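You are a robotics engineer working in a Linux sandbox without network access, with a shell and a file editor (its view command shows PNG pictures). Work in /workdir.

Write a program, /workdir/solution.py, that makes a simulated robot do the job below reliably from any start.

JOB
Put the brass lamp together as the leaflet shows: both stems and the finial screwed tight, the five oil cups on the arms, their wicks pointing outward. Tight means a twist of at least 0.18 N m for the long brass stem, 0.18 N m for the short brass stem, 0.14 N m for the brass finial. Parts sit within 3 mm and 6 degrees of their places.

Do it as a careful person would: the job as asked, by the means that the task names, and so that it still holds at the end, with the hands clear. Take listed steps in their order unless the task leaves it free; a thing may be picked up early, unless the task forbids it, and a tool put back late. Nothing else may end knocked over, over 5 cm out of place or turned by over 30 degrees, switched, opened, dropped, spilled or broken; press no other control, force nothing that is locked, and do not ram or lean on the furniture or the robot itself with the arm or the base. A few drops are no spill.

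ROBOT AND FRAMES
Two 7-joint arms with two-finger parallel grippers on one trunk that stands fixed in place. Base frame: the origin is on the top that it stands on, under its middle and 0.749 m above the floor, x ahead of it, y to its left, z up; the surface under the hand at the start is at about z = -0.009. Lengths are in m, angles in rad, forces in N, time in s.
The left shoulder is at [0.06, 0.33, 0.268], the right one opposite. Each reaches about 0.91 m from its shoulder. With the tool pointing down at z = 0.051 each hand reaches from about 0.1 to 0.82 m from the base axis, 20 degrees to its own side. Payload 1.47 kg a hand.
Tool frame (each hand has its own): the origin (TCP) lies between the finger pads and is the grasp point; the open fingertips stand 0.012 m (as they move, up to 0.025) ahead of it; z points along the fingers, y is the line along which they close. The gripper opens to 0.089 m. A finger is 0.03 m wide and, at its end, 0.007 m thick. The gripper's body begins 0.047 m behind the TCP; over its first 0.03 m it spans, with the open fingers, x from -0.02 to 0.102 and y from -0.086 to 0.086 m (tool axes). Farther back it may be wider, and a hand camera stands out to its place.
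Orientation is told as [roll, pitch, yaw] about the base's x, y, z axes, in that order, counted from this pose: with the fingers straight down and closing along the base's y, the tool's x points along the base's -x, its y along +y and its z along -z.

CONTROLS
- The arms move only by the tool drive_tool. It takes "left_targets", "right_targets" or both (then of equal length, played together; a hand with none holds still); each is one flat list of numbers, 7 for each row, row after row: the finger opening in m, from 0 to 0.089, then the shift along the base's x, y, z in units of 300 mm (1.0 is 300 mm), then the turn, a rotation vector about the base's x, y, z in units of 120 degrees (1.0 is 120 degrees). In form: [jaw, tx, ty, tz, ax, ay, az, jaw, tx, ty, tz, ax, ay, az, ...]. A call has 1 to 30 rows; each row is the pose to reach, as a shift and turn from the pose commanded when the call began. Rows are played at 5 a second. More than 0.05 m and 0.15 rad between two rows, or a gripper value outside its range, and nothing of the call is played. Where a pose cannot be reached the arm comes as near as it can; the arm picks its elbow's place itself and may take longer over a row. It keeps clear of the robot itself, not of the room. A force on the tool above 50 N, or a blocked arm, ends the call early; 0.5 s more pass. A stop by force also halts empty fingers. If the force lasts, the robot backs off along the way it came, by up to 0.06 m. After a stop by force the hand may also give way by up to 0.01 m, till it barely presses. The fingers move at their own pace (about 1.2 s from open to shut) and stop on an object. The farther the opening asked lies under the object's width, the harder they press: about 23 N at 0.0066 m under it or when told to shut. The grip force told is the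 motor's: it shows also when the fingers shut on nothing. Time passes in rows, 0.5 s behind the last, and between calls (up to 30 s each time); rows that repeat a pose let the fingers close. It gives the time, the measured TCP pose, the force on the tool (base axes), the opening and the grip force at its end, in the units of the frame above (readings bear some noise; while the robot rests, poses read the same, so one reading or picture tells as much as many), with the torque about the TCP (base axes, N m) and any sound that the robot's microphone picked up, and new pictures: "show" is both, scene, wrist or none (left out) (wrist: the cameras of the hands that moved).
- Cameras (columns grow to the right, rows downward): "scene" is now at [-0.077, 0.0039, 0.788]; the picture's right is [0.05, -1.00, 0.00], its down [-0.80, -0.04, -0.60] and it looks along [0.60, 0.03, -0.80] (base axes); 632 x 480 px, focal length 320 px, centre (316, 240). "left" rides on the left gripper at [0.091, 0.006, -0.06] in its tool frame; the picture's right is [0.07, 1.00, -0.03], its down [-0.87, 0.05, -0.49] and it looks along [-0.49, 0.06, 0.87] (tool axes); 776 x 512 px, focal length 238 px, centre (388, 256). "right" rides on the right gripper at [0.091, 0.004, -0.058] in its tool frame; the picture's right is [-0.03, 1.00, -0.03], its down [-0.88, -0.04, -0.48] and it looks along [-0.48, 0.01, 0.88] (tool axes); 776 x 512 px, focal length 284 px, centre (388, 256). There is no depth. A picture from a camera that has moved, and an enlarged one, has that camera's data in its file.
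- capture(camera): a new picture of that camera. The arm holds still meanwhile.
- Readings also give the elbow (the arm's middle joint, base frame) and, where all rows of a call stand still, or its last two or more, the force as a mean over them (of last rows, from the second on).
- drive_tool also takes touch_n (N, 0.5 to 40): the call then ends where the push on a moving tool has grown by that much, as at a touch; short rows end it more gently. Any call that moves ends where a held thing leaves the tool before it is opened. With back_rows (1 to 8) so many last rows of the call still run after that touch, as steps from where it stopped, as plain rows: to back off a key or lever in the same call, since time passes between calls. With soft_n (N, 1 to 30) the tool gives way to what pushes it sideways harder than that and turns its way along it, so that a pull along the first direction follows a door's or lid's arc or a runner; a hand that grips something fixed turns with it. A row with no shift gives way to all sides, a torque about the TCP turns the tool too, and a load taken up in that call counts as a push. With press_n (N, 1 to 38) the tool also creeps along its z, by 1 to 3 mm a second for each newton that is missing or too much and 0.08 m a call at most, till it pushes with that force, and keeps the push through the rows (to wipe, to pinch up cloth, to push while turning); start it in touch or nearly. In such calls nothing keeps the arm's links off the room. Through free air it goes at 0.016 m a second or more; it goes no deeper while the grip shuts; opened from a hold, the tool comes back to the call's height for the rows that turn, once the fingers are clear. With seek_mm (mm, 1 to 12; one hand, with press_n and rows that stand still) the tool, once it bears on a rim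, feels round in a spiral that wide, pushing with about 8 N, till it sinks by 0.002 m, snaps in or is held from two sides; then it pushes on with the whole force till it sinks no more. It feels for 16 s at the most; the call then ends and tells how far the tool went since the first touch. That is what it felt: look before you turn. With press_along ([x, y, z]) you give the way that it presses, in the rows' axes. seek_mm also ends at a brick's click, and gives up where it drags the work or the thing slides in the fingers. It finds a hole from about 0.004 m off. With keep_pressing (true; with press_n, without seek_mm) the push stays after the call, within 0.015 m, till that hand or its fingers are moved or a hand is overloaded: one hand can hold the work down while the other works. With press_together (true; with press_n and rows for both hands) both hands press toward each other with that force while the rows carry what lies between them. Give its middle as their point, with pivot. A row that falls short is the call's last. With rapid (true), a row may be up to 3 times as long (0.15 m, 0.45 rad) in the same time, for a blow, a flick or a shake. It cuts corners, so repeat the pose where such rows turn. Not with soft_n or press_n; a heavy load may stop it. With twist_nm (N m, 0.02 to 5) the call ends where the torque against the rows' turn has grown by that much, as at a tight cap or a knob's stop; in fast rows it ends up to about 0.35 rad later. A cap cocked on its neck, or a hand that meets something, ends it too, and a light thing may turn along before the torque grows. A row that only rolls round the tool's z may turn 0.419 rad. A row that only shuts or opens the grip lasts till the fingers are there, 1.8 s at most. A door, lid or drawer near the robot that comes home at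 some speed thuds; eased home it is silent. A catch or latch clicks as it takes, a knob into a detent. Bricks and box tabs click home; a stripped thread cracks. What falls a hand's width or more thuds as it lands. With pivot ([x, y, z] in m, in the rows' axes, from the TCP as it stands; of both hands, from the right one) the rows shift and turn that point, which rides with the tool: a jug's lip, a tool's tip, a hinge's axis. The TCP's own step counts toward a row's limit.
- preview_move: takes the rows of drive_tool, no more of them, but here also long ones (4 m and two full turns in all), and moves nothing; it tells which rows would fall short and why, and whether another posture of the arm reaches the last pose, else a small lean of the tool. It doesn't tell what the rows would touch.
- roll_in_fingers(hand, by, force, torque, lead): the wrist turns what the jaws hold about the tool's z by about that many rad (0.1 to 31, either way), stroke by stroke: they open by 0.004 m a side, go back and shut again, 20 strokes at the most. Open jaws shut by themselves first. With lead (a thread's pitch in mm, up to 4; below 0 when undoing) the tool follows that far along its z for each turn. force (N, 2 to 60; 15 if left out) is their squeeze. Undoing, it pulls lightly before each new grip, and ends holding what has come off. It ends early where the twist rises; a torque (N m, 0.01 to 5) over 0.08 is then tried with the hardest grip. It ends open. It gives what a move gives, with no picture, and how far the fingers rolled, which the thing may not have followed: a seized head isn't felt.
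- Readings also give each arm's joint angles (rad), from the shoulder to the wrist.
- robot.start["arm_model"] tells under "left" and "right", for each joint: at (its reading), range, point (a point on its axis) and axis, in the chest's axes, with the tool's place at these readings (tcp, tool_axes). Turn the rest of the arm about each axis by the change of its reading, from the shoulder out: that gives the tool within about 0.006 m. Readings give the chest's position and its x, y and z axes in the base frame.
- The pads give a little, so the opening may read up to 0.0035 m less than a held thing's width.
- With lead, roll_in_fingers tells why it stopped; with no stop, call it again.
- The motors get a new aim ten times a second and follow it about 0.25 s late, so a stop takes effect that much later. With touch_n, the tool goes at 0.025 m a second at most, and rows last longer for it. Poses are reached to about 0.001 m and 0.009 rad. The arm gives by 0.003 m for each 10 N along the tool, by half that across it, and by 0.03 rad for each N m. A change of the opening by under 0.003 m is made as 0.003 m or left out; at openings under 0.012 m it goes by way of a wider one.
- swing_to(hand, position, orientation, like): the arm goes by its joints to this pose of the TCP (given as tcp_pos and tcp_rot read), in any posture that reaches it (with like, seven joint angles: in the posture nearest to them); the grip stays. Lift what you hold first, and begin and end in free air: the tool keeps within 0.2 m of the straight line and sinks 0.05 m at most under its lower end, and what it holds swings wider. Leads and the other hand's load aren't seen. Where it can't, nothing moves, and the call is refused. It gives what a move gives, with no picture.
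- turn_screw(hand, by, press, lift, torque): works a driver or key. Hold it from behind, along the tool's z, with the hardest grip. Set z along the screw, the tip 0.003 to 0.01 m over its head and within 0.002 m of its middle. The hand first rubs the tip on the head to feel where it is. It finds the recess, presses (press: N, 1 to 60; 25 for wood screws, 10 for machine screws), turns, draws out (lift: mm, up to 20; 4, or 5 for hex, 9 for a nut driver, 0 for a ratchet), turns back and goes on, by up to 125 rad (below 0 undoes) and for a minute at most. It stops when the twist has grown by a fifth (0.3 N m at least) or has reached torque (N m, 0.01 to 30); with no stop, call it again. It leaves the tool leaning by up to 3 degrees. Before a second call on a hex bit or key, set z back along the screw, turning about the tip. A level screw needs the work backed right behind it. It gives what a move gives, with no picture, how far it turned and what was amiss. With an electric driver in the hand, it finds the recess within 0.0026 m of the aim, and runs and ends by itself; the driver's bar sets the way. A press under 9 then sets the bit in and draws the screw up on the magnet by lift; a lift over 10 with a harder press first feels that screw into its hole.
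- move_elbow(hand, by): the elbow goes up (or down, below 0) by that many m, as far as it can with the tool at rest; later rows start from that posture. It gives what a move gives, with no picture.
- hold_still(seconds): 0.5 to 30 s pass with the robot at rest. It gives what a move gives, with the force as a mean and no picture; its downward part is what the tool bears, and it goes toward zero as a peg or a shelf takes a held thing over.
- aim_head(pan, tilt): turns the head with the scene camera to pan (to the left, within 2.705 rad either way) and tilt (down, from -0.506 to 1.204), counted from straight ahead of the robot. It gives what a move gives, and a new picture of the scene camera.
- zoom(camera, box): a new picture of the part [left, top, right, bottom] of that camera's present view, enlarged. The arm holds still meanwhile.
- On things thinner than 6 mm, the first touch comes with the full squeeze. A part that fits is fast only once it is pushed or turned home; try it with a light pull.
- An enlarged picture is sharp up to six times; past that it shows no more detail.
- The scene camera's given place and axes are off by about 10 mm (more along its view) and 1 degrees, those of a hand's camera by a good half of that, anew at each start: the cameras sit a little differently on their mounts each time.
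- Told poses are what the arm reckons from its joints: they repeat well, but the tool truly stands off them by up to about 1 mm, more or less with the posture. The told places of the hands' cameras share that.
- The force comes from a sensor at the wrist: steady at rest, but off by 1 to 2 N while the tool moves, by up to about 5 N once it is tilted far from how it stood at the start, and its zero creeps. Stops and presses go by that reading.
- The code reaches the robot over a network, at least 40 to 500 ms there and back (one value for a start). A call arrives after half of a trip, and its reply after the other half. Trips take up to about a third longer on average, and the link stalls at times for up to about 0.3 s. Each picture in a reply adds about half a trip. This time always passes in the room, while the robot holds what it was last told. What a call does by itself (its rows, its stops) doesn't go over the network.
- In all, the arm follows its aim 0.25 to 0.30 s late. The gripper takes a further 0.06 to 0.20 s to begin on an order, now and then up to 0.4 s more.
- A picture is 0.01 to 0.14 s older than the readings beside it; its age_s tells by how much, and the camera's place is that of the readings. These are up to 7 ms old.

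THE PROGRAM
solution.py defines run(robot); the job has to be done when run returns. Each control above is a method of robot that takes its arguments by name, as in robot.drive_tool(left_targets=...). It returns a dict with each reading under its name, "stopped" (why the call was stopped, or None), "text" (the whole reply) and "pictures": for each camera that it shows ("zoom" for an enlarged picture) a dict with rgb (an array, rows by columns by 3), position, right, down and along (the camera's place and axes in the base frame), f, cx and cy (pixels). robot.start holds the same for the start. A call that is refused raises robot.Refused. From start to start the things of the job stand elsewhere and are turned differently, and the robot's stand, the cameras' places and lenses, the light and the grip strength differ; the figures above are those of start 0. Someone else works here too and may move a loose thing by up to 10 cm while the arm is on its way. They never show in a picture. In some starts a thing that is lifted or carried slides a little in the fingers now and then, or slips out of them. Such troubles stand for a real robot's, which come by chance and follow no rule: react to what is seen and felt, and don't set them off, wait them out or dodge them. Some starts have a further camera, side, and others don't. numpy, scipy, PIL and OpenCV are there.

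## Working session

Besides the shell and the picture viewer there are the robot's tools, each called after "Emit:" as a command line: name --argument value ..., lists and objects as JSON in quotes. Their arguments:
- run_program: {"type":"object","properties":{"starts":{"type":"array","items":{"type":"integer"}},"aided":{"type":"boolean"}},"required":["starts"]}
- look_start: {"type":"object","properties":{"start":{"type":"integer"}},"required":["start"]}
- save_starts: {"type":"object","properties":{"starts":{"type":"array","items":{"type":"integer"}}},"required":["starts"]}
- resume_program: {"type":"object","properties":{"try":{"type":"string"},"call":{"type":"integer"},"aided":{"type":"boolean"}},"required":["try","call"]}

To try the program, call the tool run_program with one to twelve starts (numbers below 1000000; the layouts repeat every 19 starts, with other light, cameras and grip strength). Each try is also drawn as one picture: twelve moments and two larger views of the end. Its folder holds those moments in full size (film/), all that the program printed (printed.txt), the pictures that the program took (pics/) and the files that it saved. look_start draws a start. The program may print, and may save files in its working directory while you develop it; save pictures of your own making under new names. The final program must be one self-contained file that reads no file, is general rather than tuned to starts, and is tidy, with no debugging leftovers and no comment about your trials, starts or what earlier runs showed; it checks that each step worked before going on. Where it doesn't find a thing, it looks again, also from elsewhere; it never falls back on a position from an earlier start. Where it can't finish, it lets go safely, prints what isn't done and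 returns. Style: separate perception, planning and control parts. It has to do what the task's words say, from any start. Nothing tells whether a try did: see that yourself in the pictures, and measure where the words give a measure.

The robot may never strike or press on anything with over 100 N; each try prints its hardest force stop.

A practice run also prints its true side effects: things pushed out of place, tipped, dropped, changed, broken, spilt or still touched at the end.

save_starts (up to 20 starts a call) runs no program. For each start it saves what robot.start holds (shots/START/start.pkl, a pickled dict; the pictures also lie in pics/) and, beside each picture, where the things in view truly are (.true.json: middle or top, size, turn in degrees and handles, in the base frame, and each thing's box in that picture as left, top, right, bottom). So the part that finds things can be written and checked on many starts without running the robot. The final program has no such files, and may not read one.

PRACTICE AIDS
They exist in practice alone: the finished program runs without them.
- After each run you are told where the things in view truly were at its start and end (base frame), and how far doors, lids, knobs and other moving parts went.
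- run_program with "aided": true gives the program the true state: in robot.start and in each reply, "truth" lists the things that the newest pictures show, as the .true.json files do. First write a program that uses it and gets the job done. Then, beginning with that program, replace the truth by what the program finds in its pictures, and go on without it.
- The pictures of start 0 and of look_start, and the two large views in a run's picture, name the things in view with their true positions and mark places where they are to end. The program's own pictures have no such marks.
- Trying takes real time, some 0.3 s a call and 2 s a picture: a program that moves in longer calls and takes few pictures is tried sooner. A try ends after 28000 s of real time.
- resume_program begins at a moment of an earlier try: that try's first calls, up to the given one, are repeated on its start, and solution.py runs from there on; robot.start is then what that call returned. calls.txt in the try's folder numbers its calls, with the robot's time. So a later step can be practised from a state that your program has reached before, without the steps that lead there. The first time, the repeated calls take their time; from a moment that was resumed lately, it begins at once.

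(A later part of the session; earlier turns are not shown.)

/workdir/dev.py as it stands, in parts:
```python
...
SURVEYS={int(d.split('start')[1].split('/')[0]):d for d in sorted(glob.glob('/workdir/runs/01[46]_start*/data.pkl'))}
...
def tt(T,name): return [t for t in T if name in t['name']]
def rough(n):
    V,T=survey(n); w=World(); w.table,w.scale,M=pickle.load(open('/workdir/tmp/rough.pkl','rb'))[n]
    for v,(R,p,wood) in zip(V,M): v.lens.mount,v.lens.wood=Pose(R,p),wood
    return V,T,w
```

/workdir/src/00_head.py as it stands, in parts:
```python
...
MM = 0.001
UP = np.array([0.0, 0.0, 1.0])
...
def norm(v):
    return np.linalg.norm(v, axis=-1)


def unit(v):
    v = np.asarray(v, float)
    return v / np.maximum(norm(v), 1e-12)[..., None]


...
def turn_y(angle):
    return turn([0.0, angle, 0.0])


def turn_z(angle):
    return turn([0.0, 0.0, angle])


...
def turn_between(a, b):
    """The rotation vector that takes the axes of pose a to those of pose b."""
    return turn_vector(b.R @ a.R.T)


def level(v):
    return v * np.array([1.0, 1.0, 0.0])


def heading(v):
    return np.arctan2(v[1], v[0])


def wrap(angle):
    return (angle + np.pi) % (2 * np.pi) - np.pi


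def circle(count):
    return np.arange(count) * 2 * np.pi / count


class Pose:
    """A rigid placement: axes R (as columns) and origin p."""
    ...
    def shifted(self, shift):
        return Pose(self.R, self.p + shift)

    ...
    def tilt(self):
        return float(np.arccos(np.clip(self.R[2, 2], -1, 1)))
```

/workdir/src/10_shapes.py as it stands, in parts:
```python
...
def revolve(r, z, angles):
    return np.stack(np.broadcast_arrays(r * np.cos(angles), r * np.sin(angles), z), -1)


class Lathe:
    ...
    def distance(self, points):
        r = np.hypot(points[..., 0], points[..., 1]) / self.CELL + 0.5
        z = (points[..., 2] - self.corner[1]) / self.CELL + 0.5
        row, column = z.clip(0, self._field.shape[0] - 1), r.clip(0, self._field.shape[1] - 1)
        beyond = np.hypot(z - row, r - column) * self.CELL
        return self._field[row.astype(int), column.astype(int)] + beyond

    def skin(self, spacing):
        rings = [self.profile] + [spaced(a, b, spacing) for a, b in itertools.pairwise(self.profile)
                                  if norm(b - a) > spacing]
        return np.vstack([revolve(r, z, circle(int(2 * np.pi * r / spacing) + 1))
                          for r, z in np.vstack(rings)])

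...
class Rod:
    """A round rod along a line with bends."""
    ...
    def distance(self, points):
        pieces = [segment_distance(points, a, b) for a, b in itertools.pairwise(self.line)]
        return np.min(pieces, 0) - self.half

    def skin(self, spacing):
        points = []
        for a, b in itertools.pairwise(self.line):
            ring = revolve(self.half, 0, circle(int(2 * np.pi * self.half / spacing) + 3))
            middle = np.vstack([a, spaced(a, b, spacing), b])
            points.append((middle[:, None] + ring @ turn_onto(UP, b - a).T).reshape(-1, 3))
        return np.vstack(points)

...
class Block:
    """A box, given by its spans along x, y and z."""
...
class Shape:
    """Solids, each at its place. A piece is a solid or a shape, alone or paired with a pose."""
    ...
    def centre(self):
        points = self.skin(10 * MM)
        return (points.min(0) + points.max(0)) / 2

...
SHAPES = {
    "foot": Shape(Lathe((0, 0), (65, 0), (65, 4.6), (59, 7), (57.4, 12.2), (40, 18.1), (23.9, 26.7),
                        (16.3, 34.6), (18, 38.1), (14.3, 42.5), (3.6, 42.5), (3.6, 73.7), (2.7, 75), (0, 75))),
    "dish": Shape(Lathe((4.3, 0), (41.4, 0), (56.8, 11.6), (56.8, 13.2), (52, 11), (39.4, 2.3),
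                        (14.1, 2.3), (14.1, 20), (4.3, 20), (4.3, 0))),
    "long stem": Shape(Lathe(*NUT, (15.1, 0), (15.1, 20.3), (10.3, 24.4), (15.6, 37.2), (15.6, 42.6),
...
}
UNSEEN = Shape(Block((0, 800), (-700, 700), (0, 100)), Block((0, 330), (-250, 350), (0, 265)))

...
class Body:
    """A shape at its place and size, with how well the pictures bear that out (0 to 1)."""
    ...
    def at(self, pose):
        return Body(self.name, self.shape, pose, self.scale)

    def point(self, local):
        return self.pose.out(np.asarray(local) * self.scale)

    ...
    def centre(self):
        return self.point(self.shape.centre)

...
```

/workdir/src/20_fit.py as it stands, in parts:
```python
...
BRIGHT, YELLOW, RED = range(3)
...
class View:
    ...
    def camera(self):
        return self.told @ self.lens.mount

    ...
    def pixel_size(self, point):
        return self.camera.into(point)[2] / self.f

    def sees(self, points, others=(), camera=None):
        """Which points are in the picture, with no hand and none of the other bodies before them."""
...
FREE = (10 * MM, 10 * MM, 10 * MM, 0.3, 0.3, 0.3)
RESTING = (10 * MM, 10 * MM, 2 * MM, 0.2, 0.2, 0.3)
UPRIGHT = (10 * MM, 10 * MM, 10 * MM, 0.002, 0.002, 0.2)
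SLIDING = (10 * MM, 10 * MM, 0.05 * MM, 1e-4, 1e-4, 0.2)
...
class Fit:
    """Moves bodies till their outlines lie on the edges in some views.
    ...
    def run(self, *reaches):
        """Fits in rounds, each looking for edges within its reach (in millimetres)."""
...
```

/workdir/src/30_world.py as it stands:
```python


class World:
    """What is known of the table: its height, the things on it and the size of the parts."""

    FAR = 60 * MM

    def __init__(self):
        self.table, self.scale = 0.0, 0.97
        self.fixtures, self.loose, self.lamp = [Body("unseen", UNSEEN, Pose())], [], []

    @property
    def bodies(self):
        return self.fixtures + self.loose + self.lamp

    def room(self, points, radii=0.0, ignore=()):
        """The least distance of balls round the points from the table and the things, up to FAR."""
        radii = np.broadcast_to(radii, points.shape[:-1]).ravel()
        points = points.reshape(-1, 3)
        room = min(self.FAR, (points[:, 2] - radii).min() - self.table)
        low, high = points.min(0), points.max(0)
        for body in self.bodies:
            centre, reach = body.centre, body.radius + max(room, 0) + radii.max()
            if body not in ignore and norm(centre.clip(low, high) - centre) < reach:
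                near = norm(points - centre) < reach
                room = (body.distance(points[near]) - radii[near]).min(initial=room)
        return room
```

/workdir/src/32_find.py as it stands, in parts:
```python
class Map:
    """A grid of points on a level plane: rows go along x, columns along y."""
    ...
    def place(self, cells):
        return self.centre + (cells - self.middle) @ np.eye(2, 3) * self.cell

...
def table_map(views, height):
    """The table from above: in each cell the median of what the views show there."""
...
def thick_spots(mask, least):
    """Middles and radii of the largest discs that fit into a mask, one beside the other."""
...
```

View /workdir/tmp/v.png

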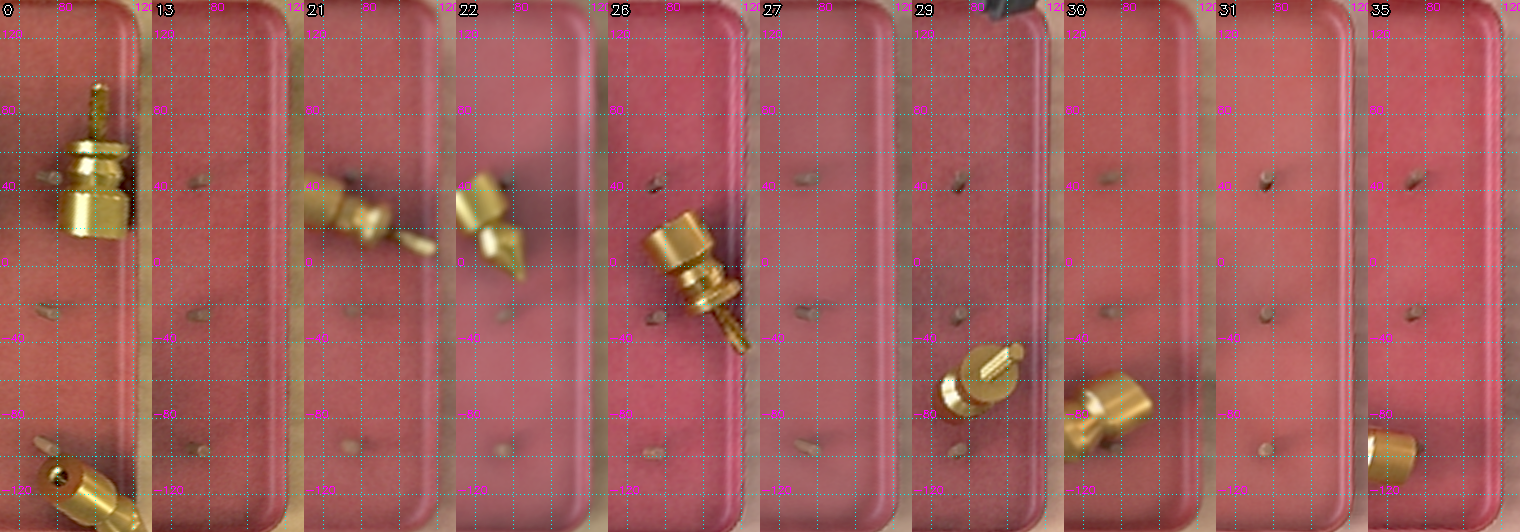

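```bash
cd /workdir && python - <<'E'
s=open('/workdir/src/10_shapes.py').read()
s=s.replace('''UNSEEN =''','''TRAY = Shape(Block((-113, 113), (-134, 134), (0, 4)),
             *[Block((side * 113, side * 119.5), (-140, 140), (0, 15)) for side in (-1, 1)],
             *[Block((-119.5, 119.5), (side * 133.5, side * 140), (0, 15)) for side in (-1, 1)])
RACK = Shape(Block((-107, -44), (-128, 128), (4, 20)))
PEGS = Shape(*[Rod(6, (76, y, 4), (76, y, 12), brass=False) for y in (45, -25, -96)])
LEAFLET = Shape((Block((-2, 0), (-210, 210), (0, 305)), Pose(turn_y(np.radians(-30)))))
LEAFLET_STAND = Shape(LEAFLET, *[Block((-193, -0.58 * z), (-210, 210), (0, z)) for z in (70, 140, 210)])
UNSEEN =''')
s=s.replace('''    def skin(self, spacing):
        return np.vstack([pose.out(solid.skin(spacing)) for solid, pose in self.solids])''','''    def skin(self, spacing, brass=None):
        """Points on the solids: on all, or only on those that are, or are not, of brass."""
        return np.vstack([np.empty((0, 3))] + [pose.out(solid.skin(spacing)) for solid, pose in self.solids
                                               if brass in (None, solid.brass)])''')
open('/workdir/src/10_shapes.py','w').write(s)
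E
cat >> src/32_find.py <<'E'


def stencil(body, grid, eye):
    """Weights for the cells of a map: 1 where the eye would see the body's brass, and below 0 on
    its wick and on a band of ground round it, such that they add up to nothing."""
    tops = np.full((2, *grid.points.shape[:2]), -1.0)
    for top, brass in zip(tops, (True, False)):
        points = body.point(body.shape.skin(0.8 * grid.cell, brass))
        flat = eye[:2] + (points - eye)[:, :2] * ((eye[2] - grid.centre[2]) / (eye[2] - points[:, 2:]))
        cells = ((flat - grid.centre[:2]) / grid.cell + grid.middle + 0.5).clip(0, 2 * grid.middle).astype(int)
        np.maximum.at(top.ravel(), cells[:, 0] * top.shape[1] + cells[:, 1], points[:, 2])
    whole, brass = tops.max(0) > -1, tops[0] > tops[1]
    ground = (cv2.dilate(whole.astype(np.uint8), np.ones((7, 7))) - whole) + 3.0 * (whole & ~brass)
    return (brass - ground * brass.sum() / max(ground.sum(), 1)).astype(np.float32)


def yellowness(grid, view):
    return np.nan_to_num(grid.colours(view)[..., YELLOW], nan=0.1).clip(-0.25, 0.5)


BRASS_CONTRAST, CELL = 0.12, 1.5 * MM


def brass_gain(body, view):
    """How much brass of a view the body explains, less the ground that it covers wrongly."""
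    grid = Map(body.centre, [1.5 * body.radius + 6 * MM] * 2, CELL)
    weights = stencil(body, grid, view.camera.p)
    return float((weights * yellowness(grid, view)).sum() - BRASS_CONTRAST * (weights > 0).sum())


@lru_cache(None)
def lies(name):
    """The ways that a part can lie, in groups of one tilt."""
    tilts = {"foot": (0,), "dish": (0, 180), "collar": (0, 90), "wheel": (0, 180), "finial": (0, 97),
             "cup": (0, 27, 51, 70, 92, 180)}.get(name, (0, 90))
    spins = {"wheel": circle(45)[:9], "cup": circle(14)}.get(name, [0])
    return [[turn_z(yaw) @ turn_y(np.radians(tilt)) @ turn_z(spin) for spin in spins
             for yaw in circle(1 if tilt % 180 == 0 else 16 if name == "cup" else 40)] for tilt in tilts]


def guesses(world, view, spot, names):
    """Parts, each in its best place for each way to lie, that would look like the brass at a spot."""
    found = []
    for name in names:
        body = Body(name, SHAPES[name], Pose(), world.scale)
        grid = Map(spot, [1.2 * body.radius + 6 * MM] * 2, CELL)
        picture = yellowness(Map(spot, (2 * grid.middle - 0.5) * CELL, CELL), view)
        ray, floor = (view.camera.p - spot) / (view.camera.p - spot)[2], world.floor(spot)
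        for group in lies(name):
            matches = []
            for R in group:
                body.pose = Pose(R)
                height = floor + body.centre[2] - body.lowest
                body.pose = Pose(R, spot + (height - spot[2]) * ray - body.centre)
                weights = stencil(body, grid, view.camera.p)
                gains = cv2.matchTemplate(picture, weights, cv2.TM_CCORR) - BRASS_CONTRAST * (weights > 0).sum()
                gains *= weights[::-1, ::-1] > 0
                best = np.unravel_index(gains.argmax(), gains.shape)
                matches.append((gains[best], body.at(body.pose.shifted(grid.place(best) - spot))))
            kept = []
            for gain, match in sorted(matches, key=lambda pair: -pair[0])[:40]:
                if len(kept) < 4 and all(norm(turn_between(match.pose, other.pose)) > 0.9 for _, other in kept):
                    kept.append((gain, match))
            found += kept
    found.sort(key=lambda pair: -pair[0])
    return [body for gain, body in found[:12] if gain > max(0.7 * found[0][0], 15)]


def best_views(views, point, count):
    """The views that show a point largest and most from above."""
    seeing = [view for view in views if view.sees(point + 15 * MM * revolve(1, 0, circle(5))).all()]
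    return sorted(seeing, key=lambda view: view.pixel_size(point) / unit(view.camera.p - point)[2] ** 3)[:count]


def recognise(world, views, view, spot, names):
    """The part that best explains the brass at a spot, or None."""
    views, scores = best_views(views, spot, 4) or [view], {}
    for body in guesses(world, view, spot, names):
        Fit({body: RESTING}, views, world.bodies).run(6, 4, 2)
        scores[body] = body.support ** 2 * np.mean([brass_gain(body, view) for view in views])
    best = max(scores, key=scores.get, default=None)
    if DEBUG: print('   ',spot.round(3),[(b.name,round(np.degrees(b.pose.tilt)),round(b.support,2),round(scores[b])) for b in sorted(scores,key=scores.get)[::-1][:4]])
    return best if best and best.support > 0.3 and scores[best] > 3 else None


def brass_spots(world, view, others):
    """Points where a view shows brass that none of the other bodies accounts for."""
    eye = view.camera.p
    grid = Map((*eye[:2], world.table + 18 * MM), [0.85 * (eye[2] - world.table)] * 2, 2 * MM)
    brass = cv2.morphologyEx(np.uint8(grid.colours(view)[..., YELLOW] > 0.24), cv2.MORPH_CLOSE, np.ones((3, 3)))
    brass[brass > 0] = view.sees(grid.points[brass > 0], others)
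    return [(grid.place(cell), radius * grid.cell) for cell, radius in thick_spots(brass, 6.5 * MM / grid.cell)]


def find_parts(world, views, names, wanted=lambda spot: True):
    """Adds to the world the parts of these names that the views show and that it doesn't know."""
    def covered(view, spot):
        ray = spot + np.linspace(-30 * MM, 80 * MM, 45)[:, None] * unit(view.camera.p - spot)
        return any(body.distance(ray).min() < 4 * MM for body in world.loose + world.lamp)

    tall = [body for body in world.fixtures if body.name == "leaflet"]
    spots = [(min(radius, 12 * MM) * unit(view.camera.p - spot)[2] ** 6, view, spot) for view in views
             for spot, radius in brass_spots(world, view, tall) if wanted(spot) and best_views([view], spot, 1)]
    misses = []
    for _, view, spot in sorted(spots, key=lambda entry: -entry[0]):
        if not covered(view, spot) and sum(norm(spot - miss) < 25 * MM for miss in misses) < 2:
            body = recognise(world, views, view, spot, names)
            if body:
                world.loose.append(body)
            else:
                misses.append(spot)


def best_rectangle(grid, picture, size, band, yaws):
    """The pose of the rectangle that stands out most in a map's picture against a band round it."""
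    window, best = Map((0, 0, 0), [norm(size) / 2 + band] * 2, grid.cell), (-np.inf, None)
    for yaw in yaws:
        over = (np.abs(window.points @ turn_z(yaw))[..., :2] - np.divide(size, 2)).max(-1)
        inside, outside = over < 0, (over > 0) & (over < band)
        scores = cv2.filter2D(picture, -1, inside / inside.sum() - outside / outside.sum(),
                              borderType=cv2.BORDER_CONSTANT)
        cell = np.unravel_index(scores.argmax(), scores.shape)
        if scores[cell] > best[0]:
            best = scores[cell], Pose(turn_z(yaw), grid.place(cell))
    return best


def find_trays(world, views):
    grid, colours = table_map(views, world.table + 12 * MM)
    redness, trays = (colours[..., RED] - 0.1).clip(0, 0.2), []
    for _ in range(2):
        score, pose = best_rectangle(grid, redness, np.array([0.239, 0.28]) * world.scale, 15 * MM, circle(90)[:45])
        if score < 0.04:
            break
        tray = Body("tray", TRAY, pose.shifted(-12 * MM * UP), world.scale)
        Fit({tray: SLIDING}, views).run(10, 5, 3)
        redness[tray.distance(grid.points) < 12 * MM] = 0
        fittings = [Body("fitting", shape, tray.pose @ Pose(turn_z(yaw)), world.scale)
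                    for shape in (RACK, PEGS) for yaw in (0, np.pi)]
        for fitting in fittings:
            Fit({fitting: NEARLY_FIXED}, views).run(3)
        fitting = max(fittings, key=lambda body: body.support)
        if DEBUG: print('fit',[round(f.support,2) for f in fittings],round(score,2),round(tray.support,2))
        trays.append(Body("tray", Shape(TRAY, fitting.shape), fitting.pose, world.scale))
    return trays


def find_leaflet(world, views):
    """The leaflet, found by its lower edge: the line where the table gives way to white paper."""
    grid, colours = table_map(views, world.table)
    pale = (-colours[..., YELLOW] - colours[..., RED]).clip(0, 0.3)
    window, best = Map((0, 0, 0), (0.25, 0.25), grid.cell), (0.02, None)
    for yaw in np.radians(np.arange(-40, 41, 2)):
        ahead, aside = np.moveaxis(window.points @ turn_z(yaw), -1, 0)[:2]
        inside = (np.abs(aside) < 0.21) & (ahead < 0) & (ahead > -0.025)
        outside = (np.abs(aside) < 0.24) & (np.abs(ahead) < 0.025) & ~inside
        scores = cv2.filter2D(pale, -1, inside / inside.sum() - outside / outside.sum())
        cell = np.unravel_index(scores.argmax(), scores.shape)
        if scores[cell] > best[0]:
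            best = scores[cell], Pose(turn_z(yaw), grid.place(cell))
    if best[1] is None:
        return []
    sheet = Body("leaflet", LEAFLET, best[1])
    Fit({sheet: SLIDING}, views).run(14, 8, 4)
    if DEBUG: print('leaflet',best[0],sheet.support)
    return [Body("leaflet", LEAFLET_STAND, sheet.pose)]
DEBUG=0
E
sed -i 's/^RESTING = .*/RESTING = (10 * MM, 10 * MM, 4 * MM, 0.2, 0.2, 0.3)/; s/^FIXED = .*/NEARLY_FIXED = (0.5 * MM, 0.5 * MM, 0.05 * MM, 1e-4, 1e-4, 0.002)/' src/20_fit.py
cat >> dev.py <<'E'
KEY={'foot':'foot','dish':'dish','collar':'collar','wheel':'wheel','cup':'oil cup','long stem':'long','short stem':'short','finial':'finial'}
def tcentre(b): return b.point([5.3*MM,0,15*MM]) if b.name=='cup' else b.centre
def compare(bodies,T):
    out=[]
    for b in bodies:
        c=tt(T,KEY[b.name])
        if not c: out.append(b.name+' ?'); continue
        t=min(c,key=lambda t:norm(t['centre']-b.centre)); e=(tcentre(b)-t['centre'])*1e3
        if b.name=='wheel': e=min([(b.point(turn_z(a)@b.shape.centre)-t['centre'])*1e3 for a in circle(5)],key=norm)
        dt=np.degrees(b.pose.tilt)-t['tilt']
        out.append('%s %.1f/%.0f'%(b.name[:3],norm(e),dt)+(' !!%s'%e.round(1) if norm(e)>2.5 or abs(dt)>4 else ''))
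    return ' '.join(out)
E
cat > tmp/r1.py <<'E'
exec(open('/workdir/dev.py').read())
DEBUG=len(sys.argv)>1
for n in map(int,sys.argv[1:]) if DEBUG else SURVEYS:
    V,T,w=rough(n); t=time.time()
    w.fixtures=find_trays(w,V)+find_leaflet(w,V); t1=time.time()-t
    fx=[]
    for b in w.fixtures:
        c=b.pose.out([-.0965,0,0]) if b.name=='leaflet' else b.pose.p; q=min(tt(T,b.name),key=lambda q:norm(q['centre'][:2]-c[:2]))
        fx.append('%s %.0fmm %.0fdeg %d'%(q['name'][4:8],norm(q['centre'][:2]-c[:2])*1e3,np.degrees(wrap(heading(b.pose.R[:,0])-np.radians(q['yaw']-90*(b.name=='leaflet')))),len(b.shape.solids)))
    find_parts(w,V,list(SHAPES)); t2=time.time()-t
    Fit({b:UPRIGHT if b.name=='foot' else FREE for b in w.loose},V,w.fixtures,calibrate=True).run(4,2.5,1.5,1.5)
    print(n,'%.0f %.0f %.0fs'%(t1,t2,time.time()-t),fx,len(w.loose)); print('  ',compare(w.loose,T))
E
cat >> src/30_world.py <<'E'

    def floor(self, point):
        """The height of the table or tray under a point."""
        line = level(point) + np.outer(self.table + np.arange(25) * MM, UP)
        solid = np.any([body.distance(line) < 0.5 * MM for body in self.fixtures if body.name == "tray"], 0)
        return np.max(line[:, 2], where=solid, initial=self.table)
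E
python tmp/r1.py 27
```

```text
fit [0.06, 0.19, 0.53, 0.05] 0.13 0.44
fit [0.14, 0.02, 0.0, 0.01] 0.11 0.28
leaflet 0.26664305 0.712297439994553
    [0.497 0.102 0.011] [('foot', 0, 0.52, 304)]
    [ 0.473 -0.026  0.011] [('long stem', 90, 0.53, 69), ('dish', 6, 0.08, 2), ('dish', 171, 0.08, 1), ('foot', 7, 0.04, 0)]
    [ 0.531 -0.266  0.011] [('dish', 0, 0.72, 718), ('dish', 180, 0.6, 476), ('foot', 0, 0.31, 125)]
    [ 0.533 -0.004  0.011] [('dish', 12, 0.08, 1), ('dish', 173, 0.05, 0), ('foot', 10, 0.05, 0)]
    [0.531 0.    0.011] [('dish', 16, 0.09, 1), ('dish', 170, 0.07, 0), ('foot', 11, 0.05, 0)]
    [ 0.387 -0.06   0.011] [('finial', 100, 0.55, 50), ('short stem', 98, 0.23, 7), ('long stem', 84, 0.13, 2)]
    [ 0.668 -0.214  0.011] [('collar', 1, 0.59, 82)]
    [0.628 0.37  0.011] [('cup', 4, 0.49, 33), ('cup', 18, 0.36, 12), ('cup', 11, 0.32, 8), ('long stem', 8, 0.25, 5)]
    [0.542 0.386 0.011] [('cup', 1, 0.54, 42), ('cup', 2, 0.53, 40), ('cup', 2, 0.53, 40), ('cup', 32, 0.38, 17)]
    [0.446 0.358 0.011] [('cup', 5, 0.49, 34), ('cup', 6, 0.48, 33), ('cup', 17, 0.4, 18), ('cup', 22, 0.4, 18)]
    [ 0.515 -0.026  0.011] [('dish', 12, 0.1, 2), ('dish', 170, 0.08, 1), ('foot', 10, 0.04, 0)]
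    [ 0.513 -0.02   0.011] [('dish', 9, 0.08, 1), ('foot', 11, 0.05, 0), ('dish', 167, 0.06, 0)]
    [0.524 0.338 0.011] [('cup', 4, 0.49, 31), ('cup', 7, 0.46, 27), ('cup', 10, 0.45, 23), ('cup', 31, 0.33, 11)]
    [0.44  0.458 0.011] [('wheel', 0, 0.54, 139), ('wheel', 179, 0.43, 74)]
    [0.34  0.39  0.011] [('cup', 3, 0.42, 24), ('cup', 9, 0.35, 14), ('cup', 109, 0.33, 12), ('cup', 31, 0.33, 10)]
27 6 53 56s ['stem 0mm 0deg 8', 'cup  67mm 0deg 6', 's la 3mm 0deg 4'] 11
   foo 1.2/0 lon 1.6/1 dis 0.3/0 fin 1.9/0 col 0.9/1 cup 0.4/6 !![ 0.2  0.2 -0.2] cup 0.4/1 cup 0.6/6 !![-0.2  0.5  0.2] cup 1.1/4 !![-0.3 -0.3  1. ] whe 0.4/0 cup 1.2/7 !![ 0.5 -0.9 -0.6]
```

```bash
cd /workdir && ls && wc -l src/*.py dev.py && cat src/00_head.py src/10_shapes.py
```

```text
build.sh
dev.py
exp
last.py
pics
runs
shots
solution.py
src
start0
tmp
tools_truth.py
  120 src/00_head.py
  326 src/10_shapes.py
  216 src/20_fit.py
   33 src/30_world.py
  226 src/32_find.py
  175 src/40_plan.py
  114 src/50_control.py
   58 dev.py
 1268 total
"""Puts the five-wick brass lamp together with two arms.

The file has five parts:
  shapes      what the lamp's parts, the trays, the leaflet and the hands look like
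  perception  finds these shapes in the hand cameras' pictures and fits them to the edges
  planning    arm kinematics, clearances, paths and grasps
  control     the calls to the robot
  job         the steps of the leaflet, each with its checks and its second tries
Lengths are in metres; the drawings of the shapes are in millimetres.
"""
import contextlib
import itertools
from dataclasses import dataclass
from functools import cached_property, lru_cache

import cv2
import numpy as np
from scipy import ndimage

MM = 0.001
UP = np.array([0.0, 0.0, 1.0])
HANDS = ("left", "right")
FINGERS_DOWN = np.diag([-1.0, 1.0, -1.0])


class Setback(Exception):
    """A step did not come off and may be tried anew."""


def norm(v):
    return np.linalg.norm(v, axis=-1)


def unit(v):
    v = np.asarray(v, float)
    return v / np.maximum(norm(v), 1e-12)[..., None]


def turn(vector):
    """The rotation matrix of a rotation vector."""
    return cv2.Rodrigues(np.asarray(vector, float))[0]


def turn_vector(matrix):
    return cv2.Rodrigues(matrix)[0].ravel()


def turn_y(angle):
    return turn([0.0, angle, 0.0])


def turn_z(angle):
    return turn([0.0, 0.0, angle])


def angle_between(a, b):
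    return np.arctan2(norm(np.cross(a, b)), np.dot(a, b))


def turn_onto(a, b):
    """The least rotation that takes direction a to direction b."""
    return turn(unit(np.cross(a, b)) * angle_between(a, b))


def turn_between(a, b):
    """The rotation vector that takes the axes of pose a to those of pose b."""
    return turn_vector(b.R @ a.R.T)


def level(v):
    return v * np.array([1.0, 1.0, 0.0])


def heading(v):
    return np.arctan2(v[1], v[0])


def wrap(angle):
    return (angle + np.pi) % (2 * np.pi) - np.pi


def circle(count):
    return np.arange(count) * 2 * np.pi / count


class Pose:
    """A rigid placement: axes R (as columns) and origin p."""

    def __init__(self, R=None, p=(0.0, 0.0, 0.0)):
        self.R = np.eye(3) if R is None else np.array(R, float)
        self.p = np.array(p, float)

    def __matmul__(self, other):
        return Pose(self.R @ other.R, self.R @ other.p + self.p)

    def inverse(self):
        return Pose(self.R.T, -self.p @ self.R)

    def out(self, points):
        return np.asarray(points) @ self.R.T + self.p

    def into(self, points):
        return (np.asarray(points) - self.p) @ self.R

    def shifted(self, shift):
        return Pose(self.R, self.p + shift)

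    def turned(self, R, about):
        return Pose(R @ self.R, R @ (self.p - about) + about)

    def backed(self, distance):
        return self.shifted(-distance * self.z)

    @property
    def z(self):
        return self.R[:, 2]

    @property
    def tilt(self):
        return float(np.arccos(np.clip(self.R[2, 2], -1, 1)))
# ======================================================================================
# Shapes
# ======================================================================================
# A solid tells the signed distance of points from it, points on its skin, which points it hides
# from an eye, and its outline as seen from there: rows of a point, the direction across the edge
# (outward on a silhouette) and a sign: 1 on a silhouette of brass, 0 on any other edge.


def segment_distance(points, a, b):
    along = np.clip((points - a) @ (b - a) / ((b - a) @ (b - a)), 0, 1)
    return norm(points - a - along[..., None] * (b - a))


def spaced(a, b, spacing):
    """Evenly spread points between a and b."""
    count = max(1, round(norm(b - a) / spacing))
    return a + np.outer((np.arange(count) + 0.5) / count, b - a)


def outline_rows(points, across, sign):
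    rows = np.empty((len(points), 7))
    rows[:, :3], rows[:, 3:6], rows[:, 6] = points, across, sign
    return rows


def revolve(r, z, angles):
    return np.stack(np.broadcast_arrays(r * np.cos(angles), r * np.sin(angles), z), -1)


class Lathe:
    """A turned brass solid; its profile of (radius, height) runs counter-clockwise."""

    CELL, MARGIN, CREASE = 0.2 * MM, 15 * MM, np.radians(29)
    brass = True

    def __init__(self, *profile):
        self.profile = np.array(profile, float) * MM
        steps = unit(np.diff(self.profile, axis=0))
        self.normals = np.stack([steps[:, 1], -steps[:, 0]], 1)
        low, high = self.profile[:, 1].min(), self.profile[:, 1].max()
        self.centre = np.array([0, 0, (low + high) / 2])
        self.radius = norm(self.profile - self.centre[1:]).max()
        self.corner = np.array([0, low - self.MARGIN])

    @cached_property
    def _field(self):
        cells = (self.profile - self.corner) / self.CELL
        size = (cells.max(0) + self.MARGIN / self.CELL).astype(int)
        inside = np.zeros(size[::-1], np.uint8)
        cv2.fillPoly(inside, [np.round(cells * 16).astype(np.int32)], 1, shift=4)
        outer = cv2.distanceTransform(1 - inside, cv2.DIST_L2, cv2.DIST_MASK_PRECISE)
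        inner = cv2.distanceTransform(inside, cv2.DIST_L2, cv2.DIST_MASK_PRECISE)
        return (outer - inner + inside) * self.CELL

    def distance(self, points):
        r = np.hypot(points[..., 0], points[..., 1]) / self.CELL + 0.5
        z = (points[..., 2] - self.corner[1]) / self.CELL + 0.5
        row, column = z.clip(0, self._field.shape[0] - 1), r.clip(0, self._field.shape[1] - 1)
        beyond = np.hypot(z - row, r - column) * self.CELL
        return self._field[row.astype(int), column.astype(int)] + beyond

    def skin(self, spacing):
        rings = [self.profile] + [spaced(a, b, spacing) for a, b in itertools.pairwise(self.profile)
                                  if norm(b - a) > spacing]
        return np.vstack([revolve(r, z, circle(int(2 * np.pi * r / spacing) + 1))
                          for r, z in np.vstack(rings)])

    def hides(self, points, eye, _margin):
        (r0, z0), (dr, dz) = self.profile[:-1].T, np.diff(self.profile, axis=0).T
        rays = eye - points
        rise = np.where(np.abs(rays[:, 2:]) < 1e-6, 1e-6, rays[:, 2:])
        t0, dt = (z0 - points[:, 2:]) / rise, dz / rise
        x0, y0 = points[:, :1] + t0 * rays[:, :1], points[:, 1:2] + t0 * rays[:, 1:2]
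        dx, dy = dt * rays[:, :1], dt * rays[:, 1:2]
        a, b, c = dx * dx + dy * dy - dr * dr, x0 * dx + y0 * dy - r0 * dr, x0 * x0 + y0 * y0 - r0 * r0
        square = b * b - a * c
        share = (np.multiply.outer((-1, 1), np.sqrt(np.abs(square))) - b) / (a + 1e-20)
        ahead = (t0 + share * dt) * norm(rays)[:, None] > 0.5 * MM
        return ((square > 0) & (share >= 0) & (share <= 1) & ahead).any((0, 2))

    def outline(self, eye, spacing):
        reach, bearing = np.hypot(eye[0], eye[1]) + 1e-9, heading(eye)
        rows = []
        for (a, b), (nr, nz) in zip(itertools.pairwise(self.profile), self.normals):
            offset = nr * a[0] - nz * (eye[2] - a[1])
            if nr > 0 and abs(offset) < nr * reach:
                r, z = spaced(a, b, spacing).T
                for side in (-1, 1):
                    angle = bearing + side * np.arccos(offset / (nr * reach))
                    rows.append(outline_rows(revolve(r, z, angle), revolve(nr, nz, angle), 1))
        counts = (2 * np.pi * self.profile[1:-1, 0] / spacing).astype(int) + 1
        ring = np.repeat(np.arange(len(counts)), counts)
        angles = np.concatenate([circle(count) for count in counts])
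        points = revolve(*self.profile[ring + 1].T, angles)
        before, after = (revolve(*self.normals[ring + i].T, angles) for i in (0, 1))
        facing = [((eye - points) * normal).sum(1) > 0 for normal in (before, after)]
        convex = (np.cross(after, before) * revolve(1, 0, angles + np.pi / 2)).sum(1) > 0
        silhouette = (facing[0] != facing[1]) & convex
        crease = facing[0] & facing[1] & ((before * after).sum(1) < np.cos(self.CREASE))
        across = unit(np.cross(revolve(1, 0, angles + np.pi / 2), eye - points))
        across *= np.sign((across * (before + after)).sum(1) + 1e-12)[:, None]
        rows.append(outline_rows(points, across, silhouette)[silhouette | crease])
        return np.vstack(rows)


class Rod:
    """A round rod along a line with bends."""

    def __init__(self, thickness, *line, brass=True):
        self.half, self.line, self.brass = thickness * MM / 2, np.array(line, float) * MM, brass
        self.centre = (self.line.min(0) + self.line.max(0)) / 2
        self.radius = norm(self.line - self.centre).max() + self.half

    def distance(self, points):
        pieces = [segment_distance(points, a, b) for a, b in itertools.pairwise(self.line)]
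        return np.min(pieces, 0) - self.half

    def skin(self, spacing):
        points = []
        for a, b in itertools.pairwise(self.line):
            ring = revolve(self.half, 0, circle(int(2 * np.pi * self.half / spacing) + 3))
            middle = np.vstack([a, spaced(a, b, spacing), b])
            points.append((middle[:, None] + ring @ turn_onto(UP, b - a).T).reshape(-1, 3))
        return np.vstack(points)

    def hides(self, points, eye, margin):
        rays, hidden = unit(eye - points), np.zeros(len(points), bool)
        for a, b in itertools.pairwise(self.line):
            aside = b - a - (rays @ (b - a))[:, None] * rays
            share = (((points - a) * aside).sum(1) / ((aside ** 2).sum(1) + 1e-12)).clip(0, 1)
            ahead = ((a + np.outer(share, b - a) - points) * rays).sum(1).clip(0)
            hidden |= segment_distance(points + ahead[:, None] * rays, a, b) < self.half + margin
        return hidden

    def outline(self, eye, spacing):
        rows = []
        for a, b in itertools.pairwise(self.line):
            middle, side = spaced(a, b, spacing), unit(np.cross(b - a, eye - a))
            rows += [outline_rows(middle + self.half * way, way, self.brass) for way in (side, -side)]
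        return np.vstack(rows)


class Block:
    """A box, given by its spans along x, y and z."""

    brass = False

    def __init__(self, x, y, z):
        self.spans = np.sort(np.array([x, y, z], float)) * MM
        self.centre, self.half = self.spans.mean(1), np.ptp(self.spans, axis=1) / 2
        self.radius = norm(self.half)

    def distance(self, points):
        over = np.abs(points - self.centre) - self.half
        return norm(np.maximum(over, 0)) + np.minimum(over.max(-1), 0)

    def skin(self, spacing):
        ticks = [np.linspace(a, b, int((b - a) / spacing) + 2) for a, b in self.spans]
        points = np.stack(np.meshgrid(*ticks), -1).reshape(-1, 3)
        return points[self.distance(points) > -1e-9]

    def hides(self, points, eye, margin):
        walls = self.centre + np.multiply.outer((-1, 1), self.half + margin)
        crossings = (walls[:, None] - points) / (eye - points + 1e-12)
        return crossings.min(0).max(1).clip(0) < crossings.max(0).min(1).clip(max=1)

    def outline(self, eye, spacing):
        rows, axes = [np.empty((0, 7))], np.eye(3)
        for i, s, t in itertools.product(range(3), (-1, 1), (-1, 1)):
            first, second = s * axes[i - 1], t * axes[i - 2]
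            middle = self.centre + (first + second) * self.half
            if (first @ (eye - middle) > 0) != (second @ (eye - middle) > 0):
                points = spaced(middle - axes[i] * self.half, middle + axes[i] * self.half, spacing)
                across = unit(np.cross(axes[i], eye - middle))
                rows.append(outline_rows(points, across * np.sign(across @ (first + second)), 0))
        return np.vstack(rows)


class Shape:
    """Solids, each at its place. A piece is a solid or a shape, alone or paired with a pose."""

    def __init__(self, *pieces):
        self.solids = []
        for piece in pieces:
            piece, pose = piece if isinstance(piece, tuple) else (piece, Pose())
            inner = piece.solids if isinstance(piece, Shape) else [(piece, Pose())]
            self.solids += [(solid, pose @ place) for solid, place in inner]
        self.round = all(isinstance(solid, Lathe) for solid, _ in self.solids)

    def distance(self, points):
        return np.min([solid.distance(pose.into(points)) for solid, pose in self.solids], 0)

    @lru_cache(None)
    def skin(self, spacing, brass=None):
        """Points on the solids: on all, or only on those that are, or are not, of brass."""
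        return np.vstack([np.empty((0, 3))] + [pose.out(solid.skin(spacing)) for solid, pose in self.solids
                                               if brass in (None, solid.brass)])

    @cached_property
    def centre(self):
        points = self.skin(10 * MM)
        return (points.min(0) + points.max(0)) / 2

    @cached_property
    def radius(self):
        return norm(self.skin(10 * MM) - self.centre).max()

    def hides(self, points, eye, margin):
        """Which of the points have this shape, grown by the margin, between them and the eye."""
        return np.any([solid.hides(pose.into(points), pose.into(eye), margin)
                       for solid, pose in self.solids], 0)

    def outline(self, eye, spacing):
        rows = []
        for solid, pose in self.solids:
            own = solid.outline(pose.into(eye), spacing)
            rows.append(outline_rows(pose.out(own[:, :3]), own[:, 3:6] @ pose.R.T, own[:, 6]))
        rows = np.vstack(rows)
        return rows[~self.hides(rows[:, :3] + 0.02 * MM * rows[:, 3:6], eye, -0.25 * MM)]


ARM_PLACES = [Pose(turn_z(angle), revolve(62.9 * MM, 0, angle)) for angle in circle(5)]
SOCKET = Lathe((0, 0), (7.4, 0), (7.4, 17.8), (4.6, 17.8), (3.3, 16.4), (3.3, 5), (0, 5))
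ARM = Rod(5.9, (-51, 0, 9.2), (-43, 0, 12.7), (-35, 0, 11.5), (-21, 0, 4.9), (-7, 0, 7.9))
NUT = (0, 14), (4.2, 14), (4.2, 1), (5.3, 0)
SHAPES = {
    "foot": Shape(Lathe((0, 0), (65, 0), (65, 4.6), (59, 7), (57.4, 12.2), (40, 18.1), (23.9, 26.7),
                        (16.3, 34.6), (18, 38.1), (14.3, 42.5), (3.6, 42.5), (3.6, 73.7), (2.7, 75), (0, 75))),
    "dish": Shape(Lathe((4.3, 0), (41.4, 0), (56.8, 11.6), (56.8, 13.2), (52, 11), (39.4, 2.3),
                        (14.1, 2.3), (14.1, 20), (4.3, 20), (4.3, 0))),
    "long stem": Shape(Lathe(*NUT, (15.1, 0), (15.1, 20.3), (10.3, 24.4), (15.6, 37.2), (15.6, 42.6),
                             (9.4, 55), (14.1, 57.9), (14.1, 63.3), (3.6, 63.3), (3.6, 88.2), (2.7, 89.5),
                             (0, 89.5))),
    "collar": Shape(Lathe((4.3, 0), (16.3, 0), (21.2, 3.4), (21.2, 10.5), (16.2, 14), (4.3, 14), (4.3, 0))),
    "short stem": Shape(Lathe(*NUT, (14.1, 0), (14.1, 20.1), (8.7, 25.4), (11.3, 31.9), (8.9, 38.7),
                              (13, 41.8), (13, 46.9), (3.6, 46.9), (3.6, 75.9), (2.7, 77.2), (0, 77.2))),
    "wheel": Shape(Lathe((4.3, 0), (13.1, 0), (13.1, 17.9), (4.3, 17.9), (4.3, 0)),
                   *[(Shape(ARM, SOCKET), place) for place in ARM_PLACES]),
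    "finial": Shape(Lathe(*NUT, (13.4, 0), (13.4, 19.9), (5.9, 24.2), (10.6, 31.5), (11.6, 35.2),
                          (9.7, 39.4), (0.7, 57), (0, 57))),
    "cup": Shape(Lathe((0, 0), (1.8, 0), (2.9, 1.3), (2.9, 10.9), (13, 15.3), (16.7, 20.8), (16.7, 30),
                       (15.3, 30), (15.3, 22.5), (12.1, 16.9), (0, 16.9)),
                 Rod(3.9, (15.2, -5.4, 27.5), (25.5, 0, 27.5), (15.2, 5.4, 27.5)),
                 Rod(3.5, (-2.9, 0, 19.3), (8.5, 0, 22.5), (14.9, 0, 31.8), (27, 0, 32.8), brass=False)),
}
TRAY = Shape(Block((-113, 113), (-134, 134), (0, 4)),
             *[Block((side * 113, side * 119.5), (-140, 140), (0, 15)) for side in (-1, 1)],
             *[Block((-119.5, 119.5), (side * 133.5, side * 140), (0, 15)) for side in (-1, 1)])
RACK = Shape(Block((-107, -44), (-128, 128), (4, 20)))
PEGS = Shape(*[Rod(6, (76, y, 4), (76, y, 12), brass=False) for y in (45, -25, -96)])
LEAFLET = Shape((Block((-2, 0), (-210, 210), (0, 305)), Pose(turn_y(np.radians(-30)))))
LEAFLET_STAND = Shape(LEAFLET, *[Block((-193, -0.58 * z), (-210, 210), (0, z)) for z in (70, 140, 210)])
UNSEEN = Shape(Block((0, 800), (-700, 700), (0, 100)), Block((0, 330), (-250, 350), (0, 265)))


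def fingertip_reach(gap):
    """How far the fingertips stand ahead of the TCP: the fingers swing on links."""
    return np.sqrt((55 * MM) ** 2 - (gap / 2 - 8.9 * MM) ** 2) - 30 * MM


@lru_cache(None)
def finger_shape(gap):
    inner, tip = gap / 2 / MM, fingertip_reach(gap) / MM
    return Shape(*[Block((-15, 15), (side * inner, side * (inner + 7)), (tip - 37, tip))
                   for side in (-1, 1)])


@lru_cache(None)
def jaw_shape(gap):
    """The fingers with their links and the palm, in the tool frame."""
    inner, tip = gap / 2 / MM, fingertip_reach(gap) / MM
    pieces = [finger_shape(gap), Block((-25, 25), (-52, 52), (-80, -46))]
    for side in (-1, 1):
        pieces += [Block((-10, 10), (side * inner, side * (inner + 13)), (tip - 45, tip - 10)),
                   Block((-15, 15), (side * (inner + 1), side * (inner + 18)), (-47, tip - 38)),
                   Rod(17, (0, side * (inner + 11), tip - 48),
                       (0, side * (45 + 0.76 * inner), -41 - 0.54 * inner), (0, side * 42, -80))]
    return Shape(*pieces)


WRIST = Shape(Block((-37, 37), (-52, 52), (-160, -80)), Block((-56, -37), (-18, 18), (-121, -80)),
              Block((75, 111), (-16, 22), (-99, -62)), Rod(16, (37, 0, -122), (84, 3, -89)))


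@lru_cache(None)
def hand_skin(gap, spacing):
    return np.vstack([finger_shape(gap).skin(spacing), jaw_shape(gap).skin(2 * spacing),
                      WRIST.skin(3 * spacing)])


@dataclass(eq=False)
class Body:
    """A shape at its place and size, with how well the pictures bear that out (0 to 1)."""

    name: str
    shape: Shape
    pose: Pose
    scale: float = 1.0
    support: float = 0.0

    def at(self, pose):
        return Body(self.name, self.shape, pose, self.scale)

    def point(self, local):
        return self.pose.out(np.asarray(local) * self.scale)

    def local(self, points):
        return self.pose.into(points) / self.scale

    def distance(self, points):
        return self.shape.distance(self.local(points)) * self.scale

    def skin(self, spacing):
        return self.point(self.shape.skin(spacing))

    @property
    def centre(self):
        return self.point(self.shape.centre)

    @property
    def radius(self):
        return self.shape.radius * self.scale

    @property
    def lowest(self):
        return self.skin(3 * MM)[:, 2].min()
```

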